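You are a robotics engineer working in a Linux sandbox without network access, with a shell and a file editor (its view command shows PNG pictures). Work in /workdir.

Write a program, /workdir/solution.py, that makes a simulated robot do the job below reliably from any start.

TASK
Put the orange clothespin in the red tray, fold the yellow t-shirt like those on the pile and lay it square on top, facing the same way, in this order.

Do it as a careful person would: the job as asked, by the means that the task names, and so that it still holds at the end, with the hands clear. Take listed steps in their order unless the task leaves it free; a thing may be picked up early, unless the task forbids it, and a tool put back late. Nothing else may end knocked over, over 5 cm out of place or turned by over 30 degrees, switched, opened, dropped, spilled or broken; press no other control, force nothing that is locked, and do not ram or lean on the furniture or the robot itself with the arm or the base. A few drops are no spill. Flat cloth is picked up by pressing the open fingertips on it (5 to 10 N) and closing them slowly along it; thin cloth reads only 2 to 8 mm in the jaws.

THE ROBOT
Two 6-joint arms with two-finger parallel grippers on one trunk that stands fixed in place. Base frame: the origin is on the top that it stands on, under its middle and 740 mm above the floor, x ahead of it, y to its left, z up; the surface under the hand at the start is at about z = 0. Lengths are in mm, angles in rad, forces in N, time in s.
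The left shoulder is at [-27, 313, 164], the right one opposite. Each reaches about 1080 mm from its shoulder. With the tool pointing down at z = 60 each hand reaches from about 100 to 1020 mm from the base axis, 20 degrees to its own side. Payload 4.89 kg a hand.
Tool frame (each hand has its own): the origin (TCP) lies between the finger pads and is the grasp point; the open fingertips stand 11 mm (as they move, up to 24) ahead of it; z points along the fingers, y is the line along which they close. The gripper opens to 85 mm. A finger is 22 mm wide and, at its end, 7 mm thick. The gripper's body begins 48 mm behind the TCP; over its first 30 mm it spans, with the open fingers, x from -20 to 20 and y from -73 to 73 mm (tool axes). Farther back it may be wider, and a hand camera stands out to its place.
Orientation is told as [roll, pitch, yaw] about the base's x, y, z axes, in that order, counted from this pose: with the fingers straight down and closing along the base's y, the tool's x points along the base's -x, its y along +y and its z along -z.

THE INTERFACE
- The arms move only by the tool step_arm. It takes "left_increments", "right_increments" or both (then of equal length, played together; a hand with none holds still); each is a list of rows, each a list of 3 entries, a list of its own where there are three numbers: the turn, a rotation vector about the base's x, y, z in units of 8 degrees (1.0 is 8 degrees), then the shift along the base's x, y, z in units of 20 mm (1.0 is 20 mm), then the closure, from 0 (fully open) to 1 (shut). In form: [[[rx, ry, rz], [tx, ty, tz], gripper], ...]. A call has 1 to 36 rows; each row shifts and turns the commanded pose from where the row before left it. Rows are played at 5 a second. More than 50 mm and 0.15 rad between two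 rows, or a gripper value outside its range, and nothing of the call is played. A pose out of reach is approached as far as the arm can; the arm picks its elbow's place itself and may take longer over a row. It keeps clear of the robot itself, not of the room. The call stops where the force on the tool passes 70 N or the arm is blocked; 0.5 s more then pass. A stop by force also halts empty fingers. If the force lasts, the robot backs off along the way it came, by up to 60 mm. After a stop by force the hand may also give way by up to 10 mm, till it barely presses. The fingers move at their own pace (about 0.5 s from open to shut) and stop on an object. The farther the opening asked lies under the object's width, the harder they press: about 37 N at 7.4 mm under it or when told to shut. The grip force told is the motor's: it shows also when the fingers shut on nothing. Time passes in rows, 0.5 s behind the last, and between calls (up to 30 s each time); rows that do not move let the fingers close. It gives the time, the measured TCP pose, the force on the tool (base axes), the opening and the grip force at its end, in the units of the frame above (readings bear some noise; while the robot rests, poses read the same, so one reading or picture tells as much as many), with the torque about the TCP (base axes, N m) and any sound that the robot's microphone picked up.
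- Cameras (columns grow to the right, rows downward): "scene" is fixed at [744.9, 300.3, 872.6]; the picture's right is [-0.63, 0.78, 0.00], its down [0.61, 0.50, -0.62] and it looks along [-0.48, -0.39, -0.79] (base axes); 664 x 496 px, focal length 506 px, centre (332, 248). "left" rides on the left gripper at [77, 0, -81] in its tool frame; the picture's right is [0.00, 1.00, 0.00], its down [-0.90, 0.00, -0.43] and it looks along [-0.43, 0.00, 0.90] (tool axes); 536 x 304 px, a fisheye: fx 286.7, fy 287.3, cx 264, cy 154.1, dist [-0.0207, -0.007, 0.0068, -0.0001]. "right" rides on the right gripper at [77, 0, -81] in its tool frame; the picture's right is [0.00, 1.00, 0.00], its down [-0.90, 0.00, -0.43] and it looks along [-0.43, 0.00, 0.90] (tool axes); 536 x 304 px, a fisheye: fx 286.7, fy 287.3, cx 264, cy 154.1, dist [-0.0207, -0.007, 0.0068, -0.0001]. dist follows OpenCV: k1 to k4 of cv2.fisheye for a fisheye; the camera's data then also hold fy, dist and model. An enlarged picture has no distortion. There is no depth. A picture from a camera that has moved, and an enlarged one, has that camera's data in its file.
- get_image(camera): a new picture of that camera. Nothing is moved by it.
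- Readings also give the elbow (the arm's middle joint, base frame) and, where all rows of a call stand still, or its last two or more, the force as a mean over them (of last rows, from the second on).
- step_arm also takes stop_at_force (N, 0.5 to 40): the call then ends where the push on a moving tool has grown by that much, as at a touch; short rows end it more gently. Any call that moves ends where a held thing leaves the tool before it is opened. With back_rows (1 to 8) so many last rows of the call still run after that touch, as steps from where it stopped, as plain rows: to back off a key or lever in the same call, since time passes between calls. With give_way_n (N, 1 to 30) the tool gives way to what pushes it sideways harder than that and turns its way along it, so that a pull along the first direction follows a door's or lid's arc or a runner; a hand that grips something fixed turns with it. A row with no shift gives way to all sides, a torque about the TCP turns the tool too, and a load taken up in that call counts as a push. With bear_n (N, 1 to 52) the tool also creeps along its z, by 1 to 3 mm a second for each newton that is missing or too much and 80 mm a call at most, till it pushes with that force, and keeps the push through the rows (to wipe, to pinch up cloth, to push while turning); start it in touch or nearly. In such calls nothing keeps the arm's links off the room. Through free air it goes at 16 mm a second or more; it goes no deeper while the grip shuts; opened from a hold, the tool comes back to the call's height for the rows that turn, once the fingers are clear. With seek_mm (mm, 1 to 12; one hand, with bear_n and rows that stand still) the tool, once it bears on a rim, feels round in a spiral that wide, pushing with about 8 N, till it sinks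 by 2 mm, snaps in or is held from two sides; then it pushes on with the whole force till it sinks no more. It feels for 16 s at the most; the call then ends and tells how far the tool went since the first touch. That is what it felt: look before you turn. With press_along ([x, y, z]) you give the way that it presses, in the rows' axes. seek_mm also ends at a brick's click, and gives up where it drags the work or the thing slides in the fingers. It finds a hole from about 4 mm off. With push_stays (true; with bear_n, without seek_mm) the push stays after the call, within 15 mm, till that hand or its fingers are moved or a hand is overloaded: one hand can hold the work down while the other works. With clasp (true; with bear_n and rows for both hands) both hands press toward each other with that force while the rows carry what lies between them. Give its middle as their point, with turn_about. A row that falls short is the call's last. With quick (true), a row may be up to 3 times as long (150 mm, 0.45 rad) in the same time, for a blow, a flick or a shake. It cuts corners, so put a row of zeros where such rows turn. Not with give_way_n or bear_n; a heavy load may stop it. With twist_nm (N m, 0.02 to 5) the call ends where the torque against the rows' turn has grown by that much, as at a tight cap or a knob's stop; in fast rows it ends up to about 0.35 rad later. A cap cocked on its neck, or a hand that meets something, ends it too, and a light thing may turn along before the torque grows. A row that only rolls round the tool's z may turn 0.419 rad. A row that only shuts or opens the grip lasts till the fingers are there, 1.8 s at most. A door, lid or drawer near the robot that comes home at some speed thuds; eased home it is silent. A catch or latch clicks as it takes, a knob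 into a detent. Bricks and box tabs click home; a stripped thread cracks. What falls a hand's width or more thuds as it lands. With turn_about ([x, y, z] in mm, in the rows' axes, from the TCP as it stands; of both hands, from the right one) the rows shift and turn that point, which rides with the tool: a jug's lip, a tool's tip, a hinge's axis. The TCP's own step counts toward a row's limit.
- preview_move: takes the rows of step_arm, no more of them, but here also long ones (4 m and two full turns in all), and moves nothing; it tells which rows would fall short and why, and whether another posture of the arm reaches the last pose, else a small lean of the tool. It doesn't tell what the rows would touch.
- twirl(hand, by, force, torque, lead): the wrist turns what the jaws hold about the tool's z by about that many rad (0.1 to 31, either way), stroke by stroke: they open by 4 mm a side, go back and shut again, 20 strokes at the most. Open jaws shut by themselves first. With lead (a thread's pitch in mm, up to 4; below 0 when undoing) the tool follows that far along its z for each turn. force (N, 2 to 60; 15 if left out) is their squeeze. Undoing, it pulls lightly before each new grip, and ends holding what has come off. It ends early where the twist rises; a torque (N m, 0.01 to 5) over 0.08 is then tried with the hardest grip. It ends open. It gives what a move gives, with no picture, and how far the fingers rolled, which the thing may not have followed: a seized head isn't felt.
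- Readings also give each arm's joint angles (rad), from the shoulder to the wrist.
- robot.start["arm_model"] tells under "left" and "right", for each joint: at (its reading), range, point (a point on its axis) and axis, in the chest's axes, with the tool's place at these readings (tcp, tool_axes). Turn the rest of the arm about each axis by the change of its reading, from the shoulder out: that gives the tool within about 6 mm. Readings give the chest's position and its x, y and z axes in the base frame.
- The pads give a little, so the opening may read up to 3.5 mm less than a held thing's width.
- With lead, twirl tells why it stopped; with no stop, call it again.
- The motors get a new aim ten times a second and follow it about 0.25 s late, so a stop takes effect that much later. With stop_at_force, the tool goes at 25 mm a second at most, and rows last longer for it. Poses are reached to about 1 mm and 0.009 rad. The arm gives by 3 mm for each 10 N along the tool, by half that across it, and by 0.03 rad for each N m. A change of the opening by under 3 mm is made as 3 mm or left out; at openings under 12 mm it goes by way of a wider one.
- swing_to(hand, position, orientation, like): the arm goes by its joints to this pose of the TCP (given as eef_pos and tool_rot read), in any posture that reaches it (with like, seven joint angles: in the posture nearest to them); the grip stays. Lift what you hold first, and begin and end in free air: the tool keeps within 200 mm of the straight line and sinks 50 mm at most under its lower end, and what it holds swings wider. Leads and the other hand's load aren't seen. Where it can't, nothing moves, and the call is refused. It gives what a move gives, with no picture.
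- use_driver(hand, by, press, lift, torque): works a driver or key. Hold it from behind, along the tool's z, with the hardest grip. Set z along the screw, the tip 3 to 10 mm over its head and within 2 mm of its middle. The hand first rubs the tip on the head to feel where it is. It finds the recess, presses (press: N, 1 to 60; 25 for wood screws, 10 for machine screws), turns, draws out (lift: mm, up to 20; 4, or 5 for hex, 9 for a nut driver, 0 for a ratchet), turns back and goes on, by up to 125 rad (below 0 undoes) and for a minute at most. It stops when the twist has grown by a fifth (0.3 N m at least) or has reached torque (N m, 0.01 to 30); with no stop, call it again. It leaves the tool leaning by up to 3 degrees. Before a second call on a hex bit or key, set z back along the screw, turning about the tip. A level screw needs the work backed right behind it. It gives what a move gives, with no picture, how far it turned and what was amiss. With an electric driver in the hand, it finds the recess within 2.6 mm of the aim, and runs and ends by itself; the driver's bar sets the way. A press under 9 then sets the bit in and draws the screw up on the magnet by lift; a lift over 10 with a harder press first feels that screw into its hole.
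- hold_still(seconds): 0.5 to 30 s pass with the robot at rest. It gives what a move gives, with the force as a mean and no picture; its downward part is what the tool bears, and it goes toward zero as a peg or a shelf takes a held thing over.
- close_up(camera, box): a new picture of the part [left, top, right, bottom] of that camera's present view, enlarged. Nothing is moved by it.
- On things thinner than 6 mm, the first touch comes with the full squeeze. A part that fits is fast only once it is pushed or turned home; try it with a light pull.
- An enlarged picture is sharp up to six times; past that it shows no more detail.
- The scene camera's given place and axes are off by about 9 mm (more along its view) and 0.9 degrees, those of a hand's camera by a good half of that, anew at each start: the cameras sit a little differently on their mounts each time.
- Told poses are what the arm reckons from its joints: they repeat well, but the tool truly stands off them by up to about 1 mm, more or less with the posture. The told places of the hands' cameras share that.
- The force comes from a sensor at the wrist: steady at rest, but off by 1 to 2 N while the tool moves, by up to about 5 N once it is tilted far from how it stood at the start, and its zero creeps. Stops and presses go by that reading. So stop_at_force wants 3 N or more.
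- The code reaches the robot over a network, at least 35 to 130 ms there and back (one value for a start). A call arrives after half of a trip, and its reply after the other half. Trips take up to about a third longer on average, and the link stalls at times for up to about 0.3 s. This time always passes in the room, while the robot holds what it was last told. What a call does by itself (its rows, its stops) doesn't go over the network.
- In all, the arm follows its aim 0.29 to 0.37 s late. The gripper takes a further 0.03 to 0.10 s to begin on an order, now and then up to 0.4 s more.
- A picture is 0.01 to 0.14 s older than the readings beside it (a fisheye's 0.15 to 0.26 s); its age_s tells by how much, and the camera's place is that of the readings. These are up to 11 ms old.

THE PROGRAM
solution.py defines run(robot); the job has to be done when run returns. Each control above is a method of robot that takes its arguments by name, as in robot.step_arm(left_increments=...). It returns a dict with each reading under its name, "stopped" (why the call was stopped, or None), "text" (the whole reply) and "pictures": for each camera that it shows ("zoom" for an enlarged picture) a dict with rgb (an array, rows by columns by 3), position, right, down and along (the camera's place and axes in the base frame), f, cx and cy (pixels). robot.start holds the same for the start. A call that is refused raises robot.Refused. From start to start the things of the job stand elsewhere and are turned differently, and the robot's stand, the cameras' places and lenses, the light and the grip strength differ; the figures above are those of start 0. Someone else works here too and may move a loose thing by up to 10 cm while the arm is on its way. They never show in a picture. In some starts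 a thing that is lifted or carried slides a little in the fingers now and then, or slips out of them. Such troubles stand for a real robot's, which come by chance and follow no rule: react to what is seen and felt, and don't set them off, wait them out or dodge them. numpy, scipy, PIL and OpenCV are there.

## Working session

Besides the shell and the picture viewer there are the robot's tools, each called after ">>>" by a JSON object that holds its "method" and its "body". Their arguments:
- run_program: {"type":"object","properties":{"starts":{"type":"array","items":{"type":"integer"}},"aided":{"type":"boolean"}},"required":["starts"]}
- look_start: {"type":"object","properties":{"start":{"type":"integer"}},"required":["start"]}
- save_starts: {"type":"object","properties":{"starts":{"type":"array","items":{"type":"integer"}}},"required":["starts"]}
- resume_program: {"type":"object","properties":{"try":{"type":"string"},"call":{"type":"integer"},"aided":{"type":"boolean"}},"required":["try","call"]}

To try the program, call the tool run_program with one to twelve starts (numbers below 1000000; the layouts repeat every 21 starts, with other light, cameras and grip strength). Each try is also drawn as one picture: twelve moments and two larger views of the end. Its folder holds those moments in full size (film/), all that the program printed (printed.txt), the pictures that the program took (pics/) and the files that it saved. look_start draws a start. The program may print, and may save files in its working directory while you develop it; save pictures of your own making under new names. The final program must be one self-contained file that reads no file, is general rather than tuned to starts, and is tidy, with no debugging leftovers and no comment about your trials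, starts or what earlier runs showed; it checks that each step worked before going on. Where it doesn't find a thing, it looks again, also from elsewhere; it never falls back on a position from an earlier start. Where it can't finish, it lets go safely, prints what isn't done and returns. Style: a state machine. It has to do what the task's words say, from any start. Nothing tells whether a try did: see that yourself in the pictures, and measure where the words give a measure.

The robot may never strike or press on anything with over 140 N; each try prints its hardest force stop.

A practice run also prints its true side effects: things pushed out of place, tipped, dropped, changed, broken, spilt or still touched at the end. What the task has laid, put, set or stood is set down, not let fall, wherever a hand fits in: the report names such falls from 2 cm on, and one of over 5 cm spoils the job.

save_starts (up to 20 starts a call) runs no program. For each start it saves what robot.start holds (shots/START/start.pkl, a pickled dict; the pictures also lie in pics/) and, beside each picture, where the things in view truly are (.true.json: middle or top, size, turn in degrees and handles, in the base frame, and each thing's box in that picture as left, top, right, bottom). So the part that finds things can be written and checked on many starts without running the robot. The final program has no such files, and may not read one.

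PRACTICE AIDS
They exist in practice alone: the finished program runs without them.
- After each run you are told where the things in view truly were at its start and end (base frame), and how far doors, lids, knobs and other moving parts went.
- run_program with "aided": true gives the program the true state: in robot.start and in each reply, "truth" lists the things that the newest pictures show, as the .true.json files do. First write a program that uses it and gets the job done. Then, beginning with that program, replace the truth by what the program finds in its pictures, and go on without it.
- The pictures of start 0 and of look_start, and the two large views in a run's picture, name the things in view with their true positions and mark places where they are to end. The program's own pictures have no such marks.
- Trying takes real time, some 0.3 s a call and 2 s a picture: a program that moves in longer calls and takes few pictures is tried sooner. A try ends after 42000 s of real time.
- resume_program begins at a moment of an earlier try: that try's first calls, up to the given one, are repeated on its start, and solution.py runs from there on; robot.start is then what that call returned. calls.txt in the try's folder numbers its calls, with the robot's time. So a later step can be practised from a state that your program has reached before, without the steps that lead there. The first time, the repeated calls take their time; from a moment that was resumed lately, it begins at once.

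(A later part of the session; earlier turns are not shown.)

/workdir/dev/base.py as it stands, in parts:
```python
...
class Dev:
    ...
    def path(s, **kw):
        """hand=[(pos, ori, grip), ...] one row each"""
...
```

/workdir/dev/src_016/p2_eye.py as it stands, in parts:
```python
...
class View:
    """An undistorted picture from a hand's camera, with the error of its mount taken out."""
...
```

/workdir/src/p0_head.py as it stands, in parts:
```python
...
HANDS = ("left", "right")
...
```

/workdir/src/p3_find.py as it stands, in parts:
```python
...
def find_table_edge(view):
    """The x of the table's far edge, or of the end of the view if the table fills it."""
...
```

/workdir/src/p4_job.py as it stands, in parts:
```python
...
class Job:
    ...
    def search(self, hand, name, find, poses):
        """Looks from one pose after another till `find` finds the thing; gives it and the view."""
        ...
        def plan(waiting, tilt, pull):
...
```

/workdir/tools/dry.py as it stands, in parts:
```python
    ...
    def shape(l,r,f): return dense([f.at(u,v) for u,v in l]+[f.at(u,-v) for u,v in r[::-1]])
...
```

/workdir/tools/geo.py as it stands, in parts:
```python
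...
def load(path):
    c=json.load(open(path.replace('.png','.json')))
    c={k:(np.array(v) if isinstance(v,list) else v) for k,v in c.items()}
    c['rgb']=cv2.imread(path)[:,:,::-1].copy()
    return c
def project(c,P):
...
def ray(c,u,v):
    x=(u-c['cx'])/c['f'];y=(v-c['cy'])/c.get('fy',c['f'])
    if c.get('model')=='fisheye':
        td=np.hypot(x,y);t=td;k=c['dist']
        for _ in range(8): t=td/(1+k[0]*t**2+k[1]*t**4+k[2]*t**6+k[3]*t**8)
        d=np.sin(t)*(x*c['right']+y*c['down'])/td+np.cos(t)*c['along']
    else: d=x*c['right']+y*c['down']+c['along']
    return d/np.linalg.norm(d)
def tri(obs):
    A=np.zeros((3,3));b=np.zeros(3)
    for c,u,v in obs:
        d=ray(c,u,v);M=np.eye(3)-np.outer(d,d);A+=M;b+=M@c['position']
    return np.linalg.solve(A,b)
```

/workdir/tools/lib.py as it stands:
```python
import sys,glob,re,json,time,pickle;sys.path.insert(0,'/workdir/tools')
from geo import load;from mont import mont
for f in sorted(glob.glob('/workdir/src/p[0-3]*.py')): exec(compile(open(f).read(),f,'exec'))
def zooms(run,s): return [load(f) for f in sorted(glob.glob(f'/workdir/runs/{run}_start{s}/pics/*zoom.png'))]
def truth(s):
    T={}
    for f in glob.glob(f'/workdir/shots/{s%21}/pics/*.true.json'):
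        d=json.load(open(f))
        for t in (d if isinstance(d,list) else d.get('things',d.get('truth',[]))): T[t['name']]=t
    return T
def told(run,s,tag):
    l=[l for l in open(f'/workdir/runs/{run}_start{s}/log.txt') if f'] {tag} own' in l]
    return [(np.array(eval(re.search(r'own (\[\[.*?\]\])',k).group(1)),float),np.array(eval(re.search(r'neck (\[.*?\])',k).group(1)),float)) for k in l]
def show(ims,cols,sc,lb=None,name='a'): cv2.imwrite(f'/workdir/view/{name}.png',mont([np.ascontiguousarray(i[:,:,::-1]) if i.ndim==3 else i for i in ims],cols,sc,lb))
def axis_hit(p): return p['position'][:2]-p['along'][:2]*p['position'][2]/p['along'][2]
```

View /workdir/view/a.png

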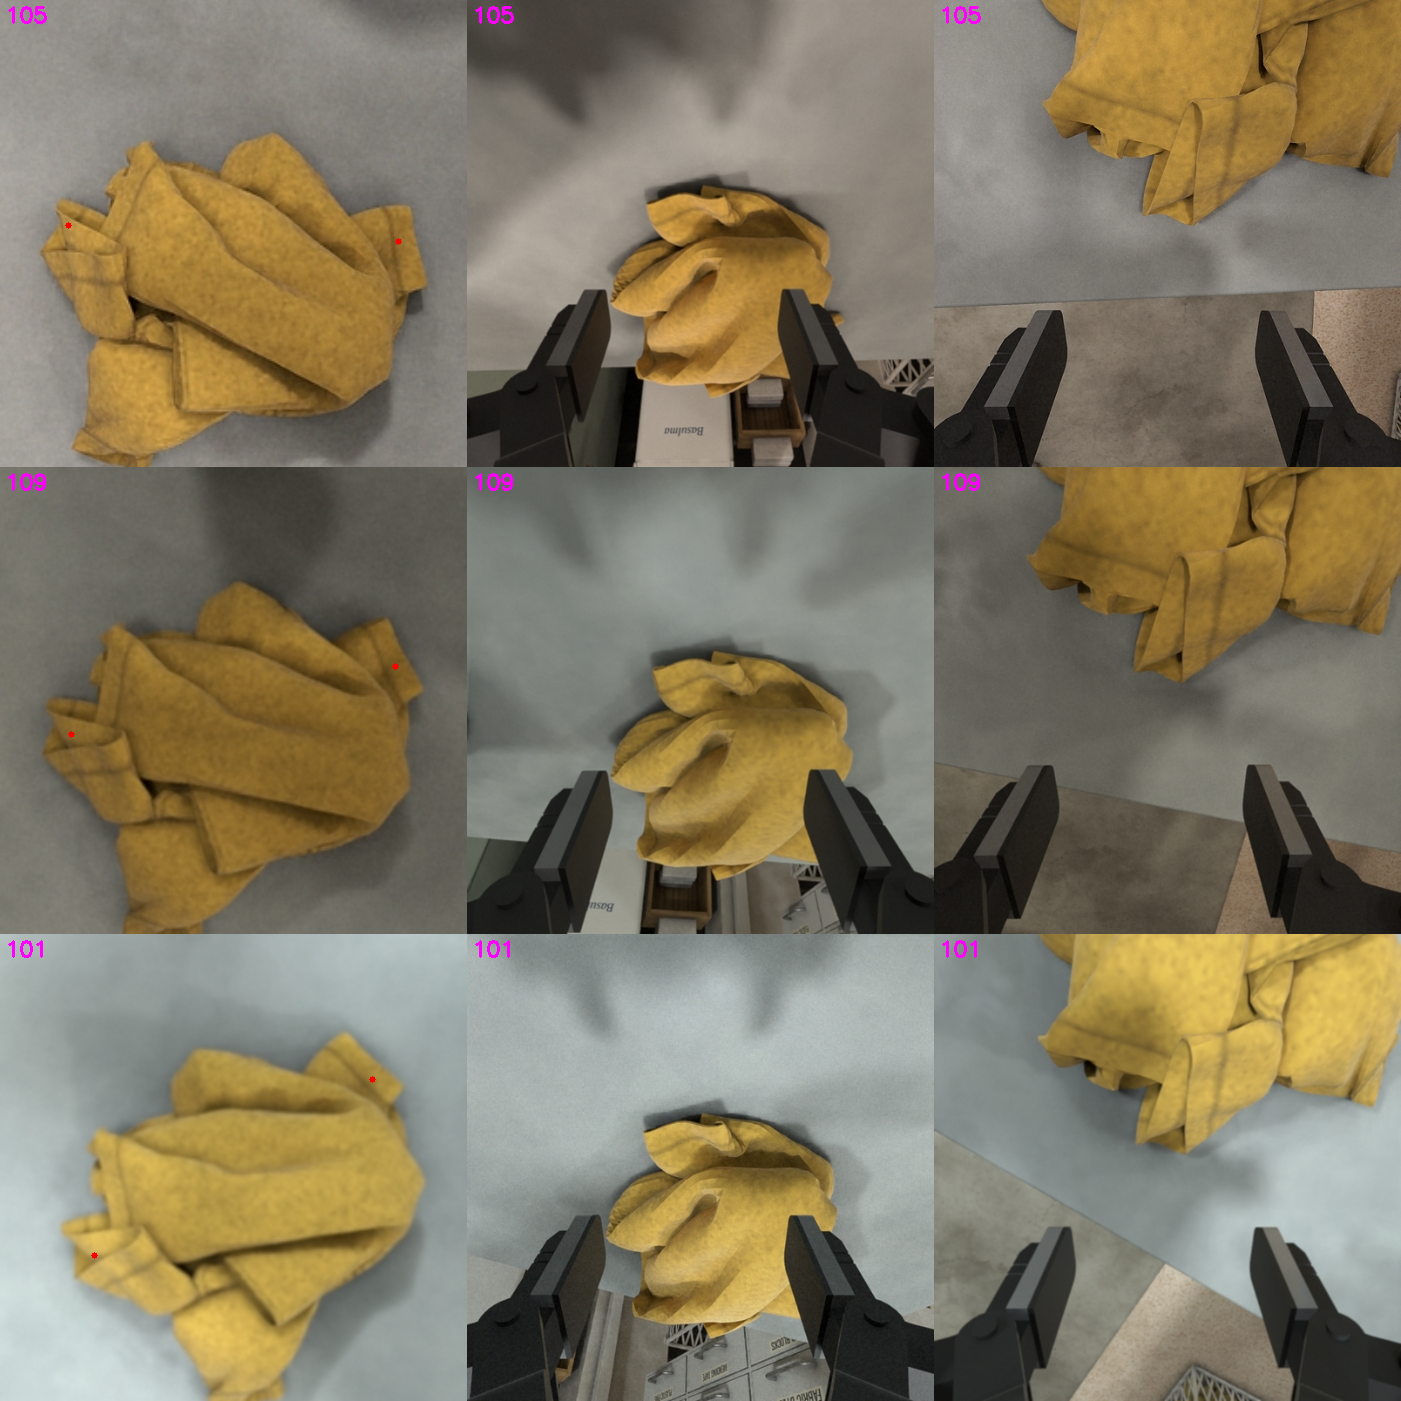

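```bash
cd /workdir; rm -f view/a.png view/b.png; cat > /tmp/v1.py <<'E'
exec(open('/workdir/tools/lib.py').read())
from geo import project
ims=[];lb=[]
for s in (105,102):
    fs=sorted(glob.glob(f'runs/019_start{s}/pics/*zoom.png'))
    log=open(f'runs/019_start{s}/log.txt').read()
    cl,cr=eval(re.search(r'cuffs (\[\[.*?\]\])',log).group(1))
    z=[load(f) for f in fs]
    hv=[k for k,p in enumerate(z) if p['position'][2]<260 and p['position'][1]<-150]
    for k,p in enumerate(z[:hv[0]+1]):
        q=project(p,[*cl,10]); h,w=p['rgb'].shape[:2]
        if 30<q[0]<w-30 and 30<q[1]<h-30 and p['position'][2]<470:
            r=int(60*p['f']/np.linalg.norm(p['position']-[*cl,10]))
            im=cv2.getRectSubPix(p['rgb'],(2*r,2*r),tuple(q)); ims.append(cv2.resize(im,(460,460),interpolation=cv2.INTER_CUBIC)); lb.append(f'{s} {np.round(p["position"]-[*cl,0])}')
print(len(ims))
show(ims[:12],4,0.85,lb[:12],'a')
E
python3 /tmp/v1.py
```

```text
12
```

View /workdir/view/a.png

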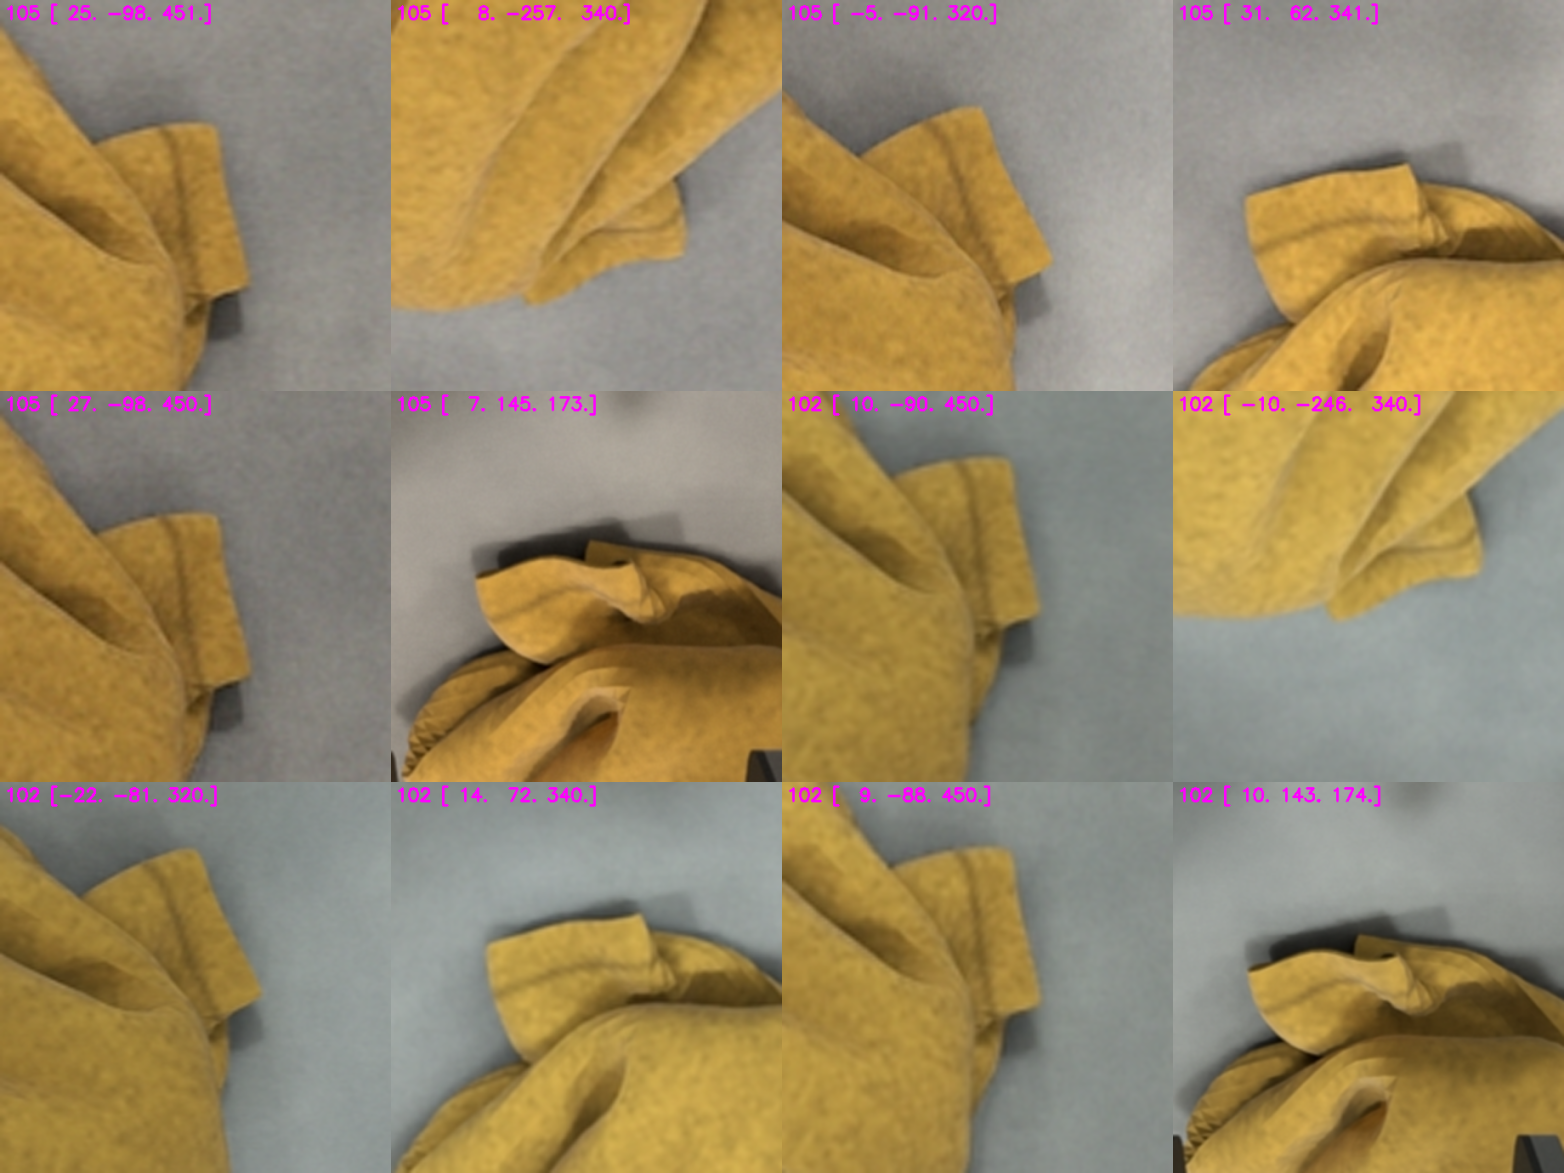

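```bash
cd /workdir; cat > /tmp/v2.py <<'E'
exec(open('/workdir/tools/lib.py').read())
from geo import project,tri,ray
s=105
fs=sorted(glob.glob(f'runs/019_start{s}/pics/*zoom.png'))
log=open(f'runs/019_start{s}/log.txt').read()
cl,cr=eval(re.search(r'cuffs (\[\[.*?\]\])',log).group(1))
M={h:np.array(eval(re.search(f'mount {h} (\\[.*?\\])',log).group(1))) for h in HANDS}
z=[load(f) for f in fs]
hv=[k for k,p in enumerate(z) if p['position'][2]<260 and p['position'][1]<-150]
T=[]
for k,p in enumerate(z[:hv[0]+1]):
    q=project(p,[*cl,10]); h,w=p['rgb'].shape[:2]
    if 30<q[0]<w-30 and 30<q[1]<h-30 and p['position'][2]<470:
        r=int(60*p['f']/np.linalg.norm(p['position']-[*cl,10]))
        v=View(p,M['left' if k==hv[0] else 'right']); c=dict(p); c['position']=v.position; c['right'],c['down'],c['along']=v.axes.T
        T.append((c,q,r))
def ob(i,u,v):
    c,q,r=T[i]; return (c,q[0]+(u/391-.5)*2*r,q[1]+(v/391-.5)*2*r)
A=tri([ob(0,216,125),ob(3,73,198),ob(5,85,186)]);B=tri([ob(0,249,287),ob(3,236,165),ob(5,246,174)])
c,u,v=ob(5,199,150); d=ray(c,u,v); C=c['position']+d*(2-c['position'][2])/d[2]
c,u,v=ob(5,260,158); d=ray(c,u,v); D=c['position']+d*(2-c['position'][2])/d[2]
for nm,P in zip('ABCD',(A,B,C,D)): print(nm,(P-[*cl,0]).round(1))
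print(cl,cr)
E
python3 /tmp/v2.py
```

```text
A [-30.8   7.7  12.2]
B [16.5 16.  19.2]
C [ 4.1 11.4  2. ]
D [22.5  7.3  2. ]
[400, -380] [390, -578]
```

```bash
cd /workdir; cat runs/021_start105/log.txt; cat runs/020_start105/log.txt | cut -c1-300; cat dev/r7.py; grep -h "hold" runs/016_start*/log.txt | cut -c1-60 | awk 'NR%1==0' | head -0; for d in runs/016_start* runs/019_start*; do echo $d $(grep hold $d/log.txt | sed -E "s/.*hold //; s/, \[[^]]*\], \[[^]]*\]//g; s/'left', /L/g; s/'right', /R/g; s/[][(),]//g" | head -11 | tr '\n' '|'); done
```

```text
[23] start 97.2 [(4.4, 25.4), (4.4, 5.3)] None
[42] (0, 0) 98.2 [(4.4, 26.2), (4.4, 4.8)] None
[141] (1.0,) 103.9 [(4.4, 25.5), (4.4, 4.8)] None
[214] (0,) 109.5 [(4.4, 26.1), (4.4, 4.4)] None
[225] (3.5,) 110.3 [(4.4, 25.7), (4.4, 5.3)] None
[241] (0,) 111.6 [(4.4, 26.0), (3.1, 25.3)] None
[258] (6.0,) 113.0 [(4.4, 26.0), (3.6, 0.1)] None
[276] (0,) 114.0 [(4.4, 26.1), (1.7, 26.4)] None
[351] (9.0, 0) 120.1 [(4.4, 25.9), (1.7, 19.0)] None
[332] start 97.2 [(4.4, [0.7, 0.0, -0.3], 25.4, [428, -380, 62]), (4.4, [0.7, -0.3, -0.2], 5.3, [418, -577, 61])]
[360] (200, 120, None) 99.6 [(4.4, [0.3, 0.3, -0.5], 26.5, [460, -80, 200]), (4.4, [1.6, -1.1, -0.4], 4.4, [460, -320, 200])]
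[381] (320, 140, None) 101.3 [(4.4, [0.7, 0.1, -0.6], 26.0, [480, -60, 320]), (4.4, [1.0, -0.3, 0.4], 4.8, [480, -340, 320])]
[400] (400, 150, None) 102.9 [(4.4, [0.8, -0.6, -0.6], 26.1, [480, -50, 400]), (4.4, [1.6, 0.3, 0.0], 5.0, [480, -350, 400])]
[416] (400, 150, None) 104.2 [(4.4, [1.2, -0.6, -0.6], 25.5, [480, -50, 400]), (4.4, [1.7, 0.4, -0.3], 4.3, [480, -350, 400])]
[433] (400, 175, None) 105.5 [(4.4, [0.6, -3.6, -0.2], 25.6, [460, -25, 400]), (4.4, [1.3, 3.6, 0.2], 5.0, [460, -375, 400])]
[447] LAG 1.1 stopped in row 3 (right hand): the held thing left the tool; the commanded pose is now the measured one {'left': ([0.0, 1.0, -0.0], [440, 0, 400]), 'right': ([0.0, -0.0, -0.0], [440, -400, 400])} 0]]
stopped in row 3 (right hand): the held thing left the tool; the commanded pose is now the measured one
[447] (400, 200, 'stopped in row 3 (right hand): the held thing left the tool; the commanded pose is now the measured one') 106.5 [(4.4, [0.6, 0.2, -0.4], 25.7, [440, 1, 400]), (2.3, [1.2, -0.8, 0.2], 0.0, [440, -400, 400])]


def run(robot):
    job = Job(robot); arms = job.arms
    arms.at = both(lambda h, _: arms.measured(h, 0))
    def rep(tag):
        log(tag, arms.readings["t"], [(arms.opening(h), arms.readings[h + "_wrist_force"], arms.readings[h + "_finger_force"], I(arms.at[h][:3])) for h in HANDS])
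    def stretched(x, z, half):
        return both(lambda _, side: pose((x, -200 + side * half), z, -math.pi / 2, (0, side * 0.45)))
    rep("start")
    for x, z, half in ((460, 200, 120), (480, 320, 140), (480, 400, 150), (480, 400, 150), (460, 400, 175), (440, 400, 200), (440, 400, 200), (400, 400, 215), (380, 390, 228)):
        t = arms.play(in_turn(stretched(x, z, half), stretched(x, z, half), stretched(x, z, half)), 48, 0.145); rep((z, half, t))
        robot.get_image(camera="scene")
        if t: break
runs/016_start1 L5.6 1 0 3|R3.2 0 -1 6|L3.2 1 -1 0 R3.2 1 1 1|L3.2 -2 0 8 R2.9 -8 0 32|L2.9 0 -1 0 R2.9 -1 0 0|L2.3 -2 2 9 R2.3 0 1 5|L2.3 1 -3 6 R2.9 2 0 7|L2.0 2 2 8 R4.0 1 2 8|L7.9 3 2 11 R7.6 1 3 12|L7.6 0 -2 0 R7.2 -1 1 0|L7.6 0 0 0 R6.8 0 1 0|
runs/016_start10 L5.2 0 0 4|R2.4 0 0 6|L5.2 0 -1 0 R2.1 1 0 -2|L2.8 -3 0 8 R3.1 -1 0 2|L2.4 -1 0 0 R2.8 -1 0 -1|L3.1 -2 2 10 R3.5 -1 0 8|L3.5 1 -2 8 R7.3 3 -2 9|L2.1 1 2 6 R2.1 1 2 4|L8.0 2 4 11 R8.0 3 3 12|L6.6 1 -1 0 R7.3 -1 -1 -1|L6.6 0 0 0 R6.6 1 1 -1|
runs/016_start12 L6.8 0 1 5|R3.1 -2 0 6|L4.1 1 1 -1 R3.1 -2 0 -1|L2.4 -3 0 6 R3.7 -4 -1 10|L2.0 0 0 -1 R3.7 0 0 -1|L3.1 -2 2 9 R2.7 -1 2 6|L4.1 2 -1 6 R3.7 1 0 6|L3.1 1 2 9 R3.1 0 0 8|L8.2 3 3 11 R8.5 2 3 12|L7.1 1 0 -1 R7.1 -2 1 -1|L7.1 0 0 -1 R7.1 1 1 -2|
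runs/016_start15 L3.9 1 0 5|R2.7 2 0 5|L3.6 0 -1 0 R2.7 1 2 -2|L2.7 -3 0 9 R3.6 -1 0 2|L2.7 0 -1 0 R3.3 0 1 -1|L3.9 -2 1 9 R2.7 -2 1 9|L2.4 2 -1 6 R2.7 1 -1 7|L2.4 2 2 8 R1.5 1 2 8|L7.2 3 2 13 R7.5 0 3 13|L6.9 1 -1 -1 R6.9 -1 1 -1|L6.9 1 0 -1 R6.3 -1 2 -1|
runs/016_start18 L5.5 -1 1 6|R3.2 -2 2 7|L5.5 0 -1 0 R3.2 0 0 0|L2.9 -2 0 10 R2.9 0 0 2|L2.9 0 0 -1 R2.9 0 0 0|L3.2 -2 2 12 R3.5 -2 2 9|L3.2 0 -1 8 R2.9 2 -1 8|L2.3 2 1 10 R1.7 1 2 8|L7.5 2 2 11 R7.5 2 4 12|L7.2 0 -1 0 R7.2 -1 1 0|L7.2 1 -1 1 R6.7 0 1 0|
runs/016_start19 L3.9 1 1 4|R3.5 -1 2 4|L3.9 0 1 0 R3.5 -1 2 -1|L3.1 -2 -1 6 R2.7 -4 0 16|L2.7 1 0 -1 R2.7 0 1 0|L3.1 -2 2 8 R3.1 0 1 3|L3.5 2 -2 7 R3.5 1 -1 8|L1.6 1 1 5 R1.6 2 2 10|L6.6 3 3 10 R7.4 1 2 12|L6.2 1 -1 -1 R7.0 -1 1 0|L6.2 -2 -2 0 R6.6 -1 1 0|
runs/016_start2 L4.4 0 -2 2|R3.1 0 1 3|L3.9 0 -2 -2 R3.1 1 1 -2|L2.9 -2 0 6 R3.6 1 1 8|L2.3 0 -2 -1 R3.6 0 0 -2|L2.9 -1 2 8 R2.9 -1 2 9|L2.3 2 -2 5 R2.9 1 0 5|L3.1 2 1 7 R2.1 1 2 7|L7.5 1 1 8 R7.5 0 2 10|L6.8 2 -1 -1 R7.3 -1 1 -1|L6.8 2 1 1 R6.8 0 1 -1|
runs/016_start20 L5.7 0 0 5|R3.3 -2 1 7|L5.1 0 1 1 R3.3 0 1 0|L2.7 -3 0 9 R2.7 0 0 11|L2.7 0 0 -1 R2.7 -1 1 -1|L3.3 -2 3 10 R3.3 -2 2 6|L3.3 1 -1 5 R2.7 1 -1 6|L2.4 1 3 9 R2.1 1 3 8|L7.5 2 4 11 R8.4 1 4 12|L7.2 1 0 0 R7.2 -1 1 -1|L6.9 1 -2 1 R7.2 0 1 0|
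runs/016_start4 L4.1 0 2 4|R3.3 0 2 7|L3.7 0 0 0 R3.3 2 1 0|L2.2 0 0 4 R3.3 2 0 2|L2.2 0 0 -1 R3.0 1 1 -2|L2.2 -2 1 9 R3.0 -3 0 9|L3.0 2 -1 8 R4.1 4 -1 9|L3.3 1 2 8 R1.5 1 2 5|L7.8 2 4 12 R7.8 2 2 10|L6.7 1 0 -1 R7.0 0 0 -1|L6.3 1 -1 0 R6.7 2 1 -1|
runs/016_start6
runs/016_start7 L4.3 0 0 5|R3.2 -1 2 8|L4.0 0 -1 0 R3.2 1 0 1|L2.9 -2 0 7 R3.2 1 0 4|L2.9 0 0 0 R3.2 0 2 -1|L2.9 -3 2 12 R3.2 -1 2 6|L2.3 1 -1 7 R3.6 2 -2 10|L6.8 2 2 10 R1.6 1 3 5|L8.5 3 2 15 R7.2 2 6 10|L7.2 1 -1 0 R6.8 -1 1 -1|L6.8 0 0 0 R6.8 1 4 -2|
runs/016_start8 L5.1 -1 1 4|R3.5 -1 -1 4|L5.1 0 1 -1 R3.5 1 -1 0|L2.9 -2 0 7 R3.2 0 0 1|L2.9 -1 1 0 R3.2 0 -1 -2|L3.2 -3 2 8 R2.4 -3 1 9|L3.2 1 -1 5 R3.5 2 -2 6|L2.4 0 2 4 R1.9 0 1 4|L8.0 0 4 12 R8.3 2 2 10|L7.2 0 0 0 R7.7 -1 0 -1|L6.7 -1 -2 -1 R7.7 0 0 -1|
runs/019_start100 84 cuffs 453 -328 452 -525 holding 4.5296e+02 -3.2840e+02 1.4270e+01 -1.5800e+00 0.0000e+00 3.5000e-01|L4.0|R4.0|L4.0 R4.0|
runs/019_start101 81 cuffs 427 -394 533 -561 holding 4.2736e+02 -3.9441e+02 1.4270e+01 -1.0000e+00 -1.9000e-01 3.0000e-01|L3.8|R3.5|1250 cuffs 424 43 429 -126 holding 4.2385e+02 4.3440e+01 1.4270e+01 -1.5400e+00 -1.0000e-02 3.5000e-01|1264 cuffs 430 42 430 -126 holding 4.3035e+02 4.2040e+01 1.4270e+01 -1.5700e+00 0.0000e+00 3.5000e-01|L3.8|R6.3|L3.8 R6.3|1785 cuffs 653 -23 674 -431 holding 6.5271e+02 -2.2870e+01 1.4270e+01 -1.5200e+00 -2.0000e-02 3.5000e-01|L3.8|R7.3|
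runs/019_start102 103 cuffs 411 -366 398 -563 holding 4.1092e+02 -3.6587e+02 1.4270e+01 -1.6400e+00 2.0000e-02 3.5000e-01|L5.7|R3.0|L5.7 R3.0|L2.3 R2.7|L2.3 R2.7|L2.3 R4.6|L2.3 R2.3|L2.3 R2.3|L7.6 R7.2|L7.2 R6.8|
runs/019_start105 94 cuffs 400 -380 390 -578 holding 4.0015e+02 -3.7953e+02 1.4270e+01 -1.6200e+00 2.0000e-02 3.5000e-01|L6.1|R4.4|1180 cuffs 411 46 412 -99 holding 4.112e+02 4.613e+01 1.427e+01 -1.560e+00 -0.000e+00 3.500e-01|1194 cuffs 413 32 419 -98 holding 4.130e+02 3.204e+01 1.427e+01 -1.530e+00 -1.000e-02 3.500e-01|1206 cuffs 411 30 419 -99 holding 4.1129e+02 3.0340e+01 1.4270e+01 -1.5100e+00 -2.0000e-02 3.5000e-01|1219 cuffs 411 30 419 -99 holding 4.1147e+02 3.0380e+01 1.4270e+01 -1.5100e+00 -2.0000e-02 3.5000e-01|1232 cuffs 412 30 419 -98 holding 4.1175e+02 2.9540e+01 1.4270e+01 -1.5100e+00 -2.0000e-02 3.5000e-01|1244 cuffs 412 31 419 -98 holding 4.1158e+02 3.0810e+01 1.4270e+01 -1.5100e+00 -2.0000e-02 3.5000e-01|
runs/019_start108 82 cuffs 429 -385 513 -566 holding 4.2924e+02 -3.8538e+02 1.4270e+01 -1.1400e+00 -1.5000e-01 3.2000e-01|L4.0|R3.2|L3.6 R3.2|L3.2 R2.8|L3.2 R2.8|L2.8 R3.2|L2.8 R8.0|L6.4 R1.6|L8.0 R8.0|L7.2 R7.2|
runs/019_start109 101 cuffs 285 -348 326 -542 holding 2.8451e+02 -3.4817e+02 1.4270e+01 -1.3600e+00 3.8000e-01 3.4000e-01|L5.1|R3.7|1376 cuffs 470 32 433 -97 holding 4.699e+02 3.167e+01 1.427e+01 -1.850e+00 1.000e-01 3.400e-01|L7.5|R8.5|2085 cuffs 445 29 432 -128 holding 4.454e+02 2.874e+01 1.427e+01 -1.660e+00 3.000e-02 3.500e-01|2097 cuffs 444 30 431 -127 holding 4.4407e+02 2.9700e+01 1.4270e+01 -1.6500e+00 3.0000e-02 3.5000e-01|2110 cuffs 444 30 431 -127 holding 4.438e+02 3.000e+01 1.427e+01 -1.650e+00 3.000e-02 3.500e-01|2124 cuffs 444 31 431 -126 holding 4.4386e+02 3.0530e+01 1.4270e+01 -1.6500e+00 3.0000e-02 3.5000e-01|2138 cuffs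 444 30 431 -127 holding 4.4381e+02 2.9940e+01 1.4270e+01 -1.6500e+00 3.0000e-02 3.5000e-01|
runs/019_start110 76 cuffs 456 -386 517 -576 holding 4.5642e+02 -3.8642e+02 1.4270e+01 -1.2600e+00 -1.1000e-01 3.3000e-01|L6.4|R3.6|L4.4 R3.6|L3.2 R3.6|L2.8 R3.6|L3.2 R3.2|L3.2 R3.6|L2.4 R2.0|L7.6 R7.6|L6.0 R7.6|
runs/019_start111 88 cuffs 223 -333 293 -519 holding 287.56 -306.15 14.27 -1.21 0.33 0.33 0. 540 -220 400|L4.4|R1.9|L3.7 R1.9|969 cuffs 599 29 584 -403 holding 5.9894e+02 2.8970e+01 1.4270e+01 -1.6100e+00 1.0000e-02 3.5000e-01|L3.7|R3.3|L3.7 R3.3|1376 cuffs 459 -25 573 -338 holding 4.5883e+02 -2.5050e+01 1.4270e+01 -1.2200e+00 -1.2000e-01 3.3000e-01|L4.8|1592 cuffs 401 -12 549 -333 holding 4.0116e+02 -1.2400e+01 1.4270e+01 -1.1400e+00 -1.5000e-01 3.2000e-01|
runs/019_start114 98 cuffs 425 -435 517 -612 holding 4.2546e+02 -4.3546e+02 1.4270e+01 -1.0900e+00 -1.6000e-01 3.1000e-01|L4.0|R3.1|L3.7 R3.1|L2.8 R3.7|L2.8 R3.7|L3.1 R3.1|L2.5 R3.1|L2.8 R7.1|L8.7 R7.8|L7.1 R7.1|
runs/019_start116 79 cuffs 412 -420 530 -581 holding 4.1227e+02 -4.2013e+02 1.4270e+01 -9.4000e-01 -2.1000e-01 2.8000e-01|L6.0|R3.7|L3.9 R3.7|L3.2 R3.7|L2.8 R3.7|L3.2 R3.2|L4.4 R3.2|L2.3 R8.5|L9.7 R8.5|L7.6 R7.1|
runs/019_start118 91 cuffs 423 -340 474 -532 holding 4.2281e+02 -3.4038e+02 1.4270e+01 -1.3100e+00 -9.0000e-02 3.4000e-01|L4.8|R3.2|L4.3 R3.2|L3.2 R2.8|L2.8 R2.8|L3.2 R2.8|L2.8 R4.1|L3.2 R2.4|L8.0 R8.0|L7.6 R7.1|
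runs/019_start119 106 cuffs 375 -389 452 -572 holding 3.7486e+02 -3.8927e+02 1.4270e+01 -1.1700e+00 -1.4000e-01 3.2000e-01|L5.5|R3.2|L5.5 R3.2|L2.9 R3.2|L2.5 R3.2|L2.9 R3.2|L3.6 R6.8|L2.1 R1.5|L7.6 R7.2|L7.2 R6.8|
```

```bash
cd /workdir; rm -f view/a.png; cat > /tmp/v3.py <<'E'
exec(open('/workdir/tools/lib.py').read())
import os
ims=[];lb=[]
for d in sorted(glob.glob('runs/01[5679]_start*')):
    s=int(d.split('start')[1]); fs=sorted(glob.glob(d+'/pics/*zoom.png'))
    if not os.path.exists(d+'/log.txt'): continue
    log=open(d+'/log.txt').read(); m=re.search(r'mount right (\[.*?\])',log)
    if not m: continue
    p=load(fs[1]); v=View(p,np.array(eval(m.group(1))))
    T={6:638,4:688,2:738,7:738,15:738,19:738}.get(s%21,787)
    e=find_table_edge(v); print(d[5:],T,round(e-T),end='; ')
    if s in (100,111,109,6,105,2) and len(ims)<6: ims.append(v.plan(0,step=2.0).rgb);lb.append(str(s))
n=min(i.shape[0] for i in ims); show([i[:n,:n] for i in ims],3,1,lb)
E
python3 /tmp/v3.py; grep -E "place|LAG|SETB" runs/019_start100/log.txt | head -5 | cut -c1-300; cat tools/kin.py; cat tools/dry.py
```

```text
015_start0 787 0; 015_start13 787 1; 015_start14 787 3; 015_start4 688 0; 015_start6 638 0; 015_start9 787 1; 016_start1 787 0; 016_start10 787 3; 016_start12 787 -1; 016_start15 738 1; 016_start18 787 1; 016_start19 738 2; 016_start2 738 -2; 016_start20 787 1; 016_start4 688 -2; 016_start6 638 -1; 016_start7 738 1; 016_start8 787 0; 017_start100 787 -217; 017_start101 787 2; 017_start102 787 2; 017_start103 738 -2; 017_start104 787 -3; 017_start105 787 -1; 017_start106 787 2; 017_start107 738 0; 017_start108 787 2; 017_start109 688 0; 017_start13 787 2; 017_start6 638 0; 019_start100 787 -216; 019_start101 787 1; 019_start102 787 2; 019_start105 787 -1; 019_start108 787 1;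 019_start109 688 -1; 019_start110 787 1; 019_start111 638 0; 019_start114 787 1; 019_start116 787 1; 019_start118 787 -2; 019_start119 787 0; [815] LAG 23.1 out of reach {'left': ([-14.0, 0.0, 13.0], [306, -28, -1]), 'right': ([-14.0, 1.0, 18.0], [297, -312, -1])} 0]]
[815] SETBACK lay_flat a move was cut short (out of reach)
[868] LAG 7.0 None {'right': ([-0.0, -0.0, 7.0], [283, -312, 10])} 0]]
[888] LAG 6.7 None {'left': ([-0.0, 0.0, 1.0], [292, -28, 15]), 'right': ([-0.0, 0.0, 7.0], [283, -312, 14])} 0]]
[901] LAG 6.9 None {'left': ([-0.0, 0.0, 0.0], [292, -28, 150]), 'right': ([-1.0, -0.0, 7.0], [283, -312, 150])} 0]]
import math,numpy as np,sys
sys.path.insert(0,'/workdir/dev')
from base2 import *
def ik(h,p):
    A=axes_of(p); tcp=tcp_of(p); z=A[:,2]; W=tcp-242*z
    d=W[:2]-BASE[h]; r=np.linalg.norm(d)
    if r<134.5: return None
    s=1 if h=='left' else -1
    hd=angle(d)+s*math.asin(134/r); f=np.array([*direction(hd),0]); lat=np.array([*(-s*perp(f)),0]); up=np.array([0,0,1.])
    a5=np.cross(lat,z); 
    if np.linalg.norm(a5)<0.15: return None
    a5=unit(a5)*np.sign(np.cross(lat,-up)@f)
    S=np.array([*BASE[h],164.]); W2=W-100*a5
    a,b=(W2-S)@f,(W2-S)@up; D=math.hypot(a,b)
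    if D>816: return None
    el=math.acos(np.clip((D*D-425**2-392**2)/(2*425*392),-1,1))
    if el>2.86: return None
    q2=math.atan2(a,b)-math.atan2(392*math.sin(el),425+392*math.cos(el))
    if q2<-1.65: return None
    E=S+425*(math.sin(q2)*f+math.cos(q2)*up); W1=W2-127*lat
    cam=tcp+A@np.array([77,0,-81.])
    caps={'base':(S-164*up,S+10*up,62),'link':(S,S+145*lat,58),'upper':(S+138*lat,E+138*lat,50),'elbow':(E,E+145*lat,58),'fore':(E+7*lat,W1,42),
     'w1':(W1-10*lat,W2,42),'w2':(W2-15*a5,W,42),'w3':(W-15*z,tcp-85*z,42),'fing':(tcp-60*z,tcp+10*z,22),'cam':(tcp-100*z,cam,24),
     'kn':(tcp-55*z-(20+p[6]*.4)*A[:,1],tcp-55*z+(20+p[6]*.4)*A[:,1],20)}
    return dict(hd=hd,q2=q2,el=el,caps=caps,D=D)
def segd(a,b):
    t=np.linspace(0,1,25)[:,None];P=a[0]+t*(a[1]-a[0]);d=b[1]-b[0]
    k=np.clip((P-b[0])@d/(d@d),0,1)[:,None]
    return np.linalg.norm(P-b[0]-k*d,axis=1).min()-a[2]-b[2]
POLE=(np.array([-25,0,0.]),np.array([-135,0,1000.]),24)
def clear(ps):
    K={h:ik(h,p) for h,p in ps.items()}
    if any(k is None for k in K.values()): return {'IK':[h for h,k in K.items() if k is None]},K
    o={}
    if len(K)==2: o['arms']=min((round(segd(a,b)),n,m) for n,a in K['left']['caps'].items() for m,b in K['right']['caps'].items())
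    for h,k in K.items():
        c=k['caps']
        o[h[0]+'pole']=min((round(segd(a,POLE)) if False else round(segd(a,POLE)),n) for n,a in c.items())
        o[h[0]+'self']=min((round(segd(c[n],c[m])),n,m) for n in('w1','w2','w3','fing','cam','kn') for m in('base','link','upper')+(('fore',) if n in('cam','fing','kn') else ()))
        o[h[0]+'hd']=round(math.degrees(k['hd']));o[h[0]+'D']=round(k['D'])
    return o,K
def cloth_clear(K,P):
    best=(999,'')
    for h,k in K.items():
        for n in('base','link','upper'):
            a,b,r=k['caps'][n];d=b-a;t=np.clip((P-a)@d/(d@d),0,1)[:,None]
            best=min(best,(round(np.linalg.norm(P-a-t*d,axis=1).min()-r),h[0]+n))
    return best
"""dry run of the cloth part with ideal outlines: prints the tightest clearances per move"""
import sys,os;sys.path.insert(0,'/workdir/tools')
import kin,numpy as np,math,pickle
src=open('/workdir/solution.py').read();G={};exec(compile(src,'sol','exec'),G);os.chdir('/tmp')
globals().update({k:G[k] for k in('Frame','Box','direction','perp','AHEAD','pose','Job','Arms','Setback')})
def dense(P):
    P=np.array(P,float);return np.vstack([np.linspace(a,b,int(np.linalg.norm(b-a))+2) for a,b in zip(P,np.roll(P,-1,0))])
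def tight(s,paths):
    worst={};a=dict(s.at)
    for k in range(len(next(iter(paths.values())))):
        b={**a,**{h:v[k] for h,v in paths.items()}}
        for t in (.25,.5,.75,1):
            ps={h:a[h]+(b[h]-a[h])*t for h in a};o,K=kin.clear(ps)
            if 'IK' in o: worst['IK']=(-99,o['IK'],[kin.I(ps[h][:3]) for h in o['IK']]);continue
            for h in ps: o[h[0]+'j6']=(round(175-abs(math.degrees(ps[h][3]-K[h]['hd']))),);o[h[0]+'D']=(816-o[h[0]+'D'],)
            for kk,vv in o.items():
                if 'hd' not in kk and vv[0]<12 and (kk not in worst or vv[0]<worst[kk][0]): worst[kk]=vv+(k,)
        a=b
    return worst
def dry(c,dl,T,pc,pf,tray):
    class R: start=pickle.load(open('/workdir/shots/0/start.pkl','rb')); Refused=KeyError
    j=Job(R);a=j.arms;a.at={'left':G['view_pose']((300,180),420),'right':G['REST']['right']}
    j.table_edge=T;j.pile=Box(np.array(pc,float),direction(pf),217,179);j.pile_level=42;j.tray=Box(np.array(tray,float),AHEAD,100,90)
    j.board=np.array([j.pile.at(u,v) for u,v in((-130,110),(243,110),(243,-110),(-130,-110))]);j.shirt_at=np.array(c,float)
    def where():
        fr=sys._getframe(2);o=[]
        while fr.f_code.co_name!='dry':
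            if fr.f_code.co_name not in('move','travel','<genexpr>'): o.append(f'{fr.f_code.co_name}:{fr.f_lineno}')
            fr=fr.f_back
        return o
    def play(s,paths,step,turn,**kw):
        s.rows(paths,step,turn);w=tight(s,paths)
        if w: print('  ',where(),w)
        s.at={**s.at,**{h:v[-1] for h,v in paths.items()}}
    def first(s,choices):
        best=None
        for p in choices:
            m=min([v[0] for v in tight(s,p).values()]+[12])
            if m>=0: return p
            if best is None or m>best[0]: best=(m,p)
        print('   NONE',where(),best[0]);return best[1]
    Arms.play=play;Arms.first_in_reach=first;Arms.measured0=getattr(Arms,'measured0',Arms.measured);Arms.measured=lambda s,h,w:s.at[h] if hasattr(s,'at') else Arms.measured0(s,h,w)
    Arms.opening=lambda s,h:4;Job.view=lambda s,h:None;G['drift']=lambda *a:(np.zeros(2),1);G['lies_face_up']=lambda *a:False
    G['log']=lambda *x: print('    ',*x) if x[0] in('place','leans','cuffs') else None
    H=Frame(np.array(c,float),direction(math.radians(dl)));G['find_cuffs']=lambda o:{'left':H.at(-22,100),'right':H.at(-33,-98)}
    half=[(0,50),(12,56),(55,200),(95,235),(165,195),(168,160),(437,160)];fold=[(0,50),(20,90),(437,90)]
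    def shape(l,r,f): return dense([f.at(u,v) for u,v in l]+[f.at(u,-v) for u,v in r[::-1]])
    out={};G["find_pile"]=lambda *a:j.pile;G["find_tray"]=lambda *a:j.tray;G["pin_lies_in"]=lambda *a:True
    G['find_shirt']=lambda *a:out['o']
    def step(name,o): out['o']=o;return getattr(j,name)()
    step('spread',dense([H.at(u,v) for u,v in((100,100),(100,-100),(-100,-100),(-100,100))]))
    f=Frame(j.shirt_at+(140,0),-AHEAD);step('lay_flat',shape([(0,230),(60,160),(275,160)],[(0,230),(60,160),(275,160)],f))
    f=Frame(j.shirt_at-215*j.hem_way,j.hem_way)
    assert step('check_flat',shape(half,half,f))=='fold_side'
    step('fold_side',shape(half,half,f));step('fold_side',shape(fold,half,f));assert step('fold_side',shape(fold,fold,f))=='fold_in_half'
    step('fold_in_half',shape(fold,fold,f));pk=[(0,50),(20,90),(225,90)];step('carry',shape(pk,pk,f));step('check_pile',shape(pk,pk,Frame(j.pile.at(112),-j.pile.u)))
if __name__=='__main__':
    C={0:((425,-478),0,787,(103,203),.02,(288,155)),20:((448,-484),44,787,(100,224),-.02,(328,223)),19:((458,-550),12,787,(84,217),-.07,(263,141)),4:((334,-436),14,688,(3,205),.03,(218,191)),6:((284,-415),24,638,(-5,191),.175,(198,221))}
    for s in map(int,sys.argv[1:]): print(s);dry(*C[s])
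```

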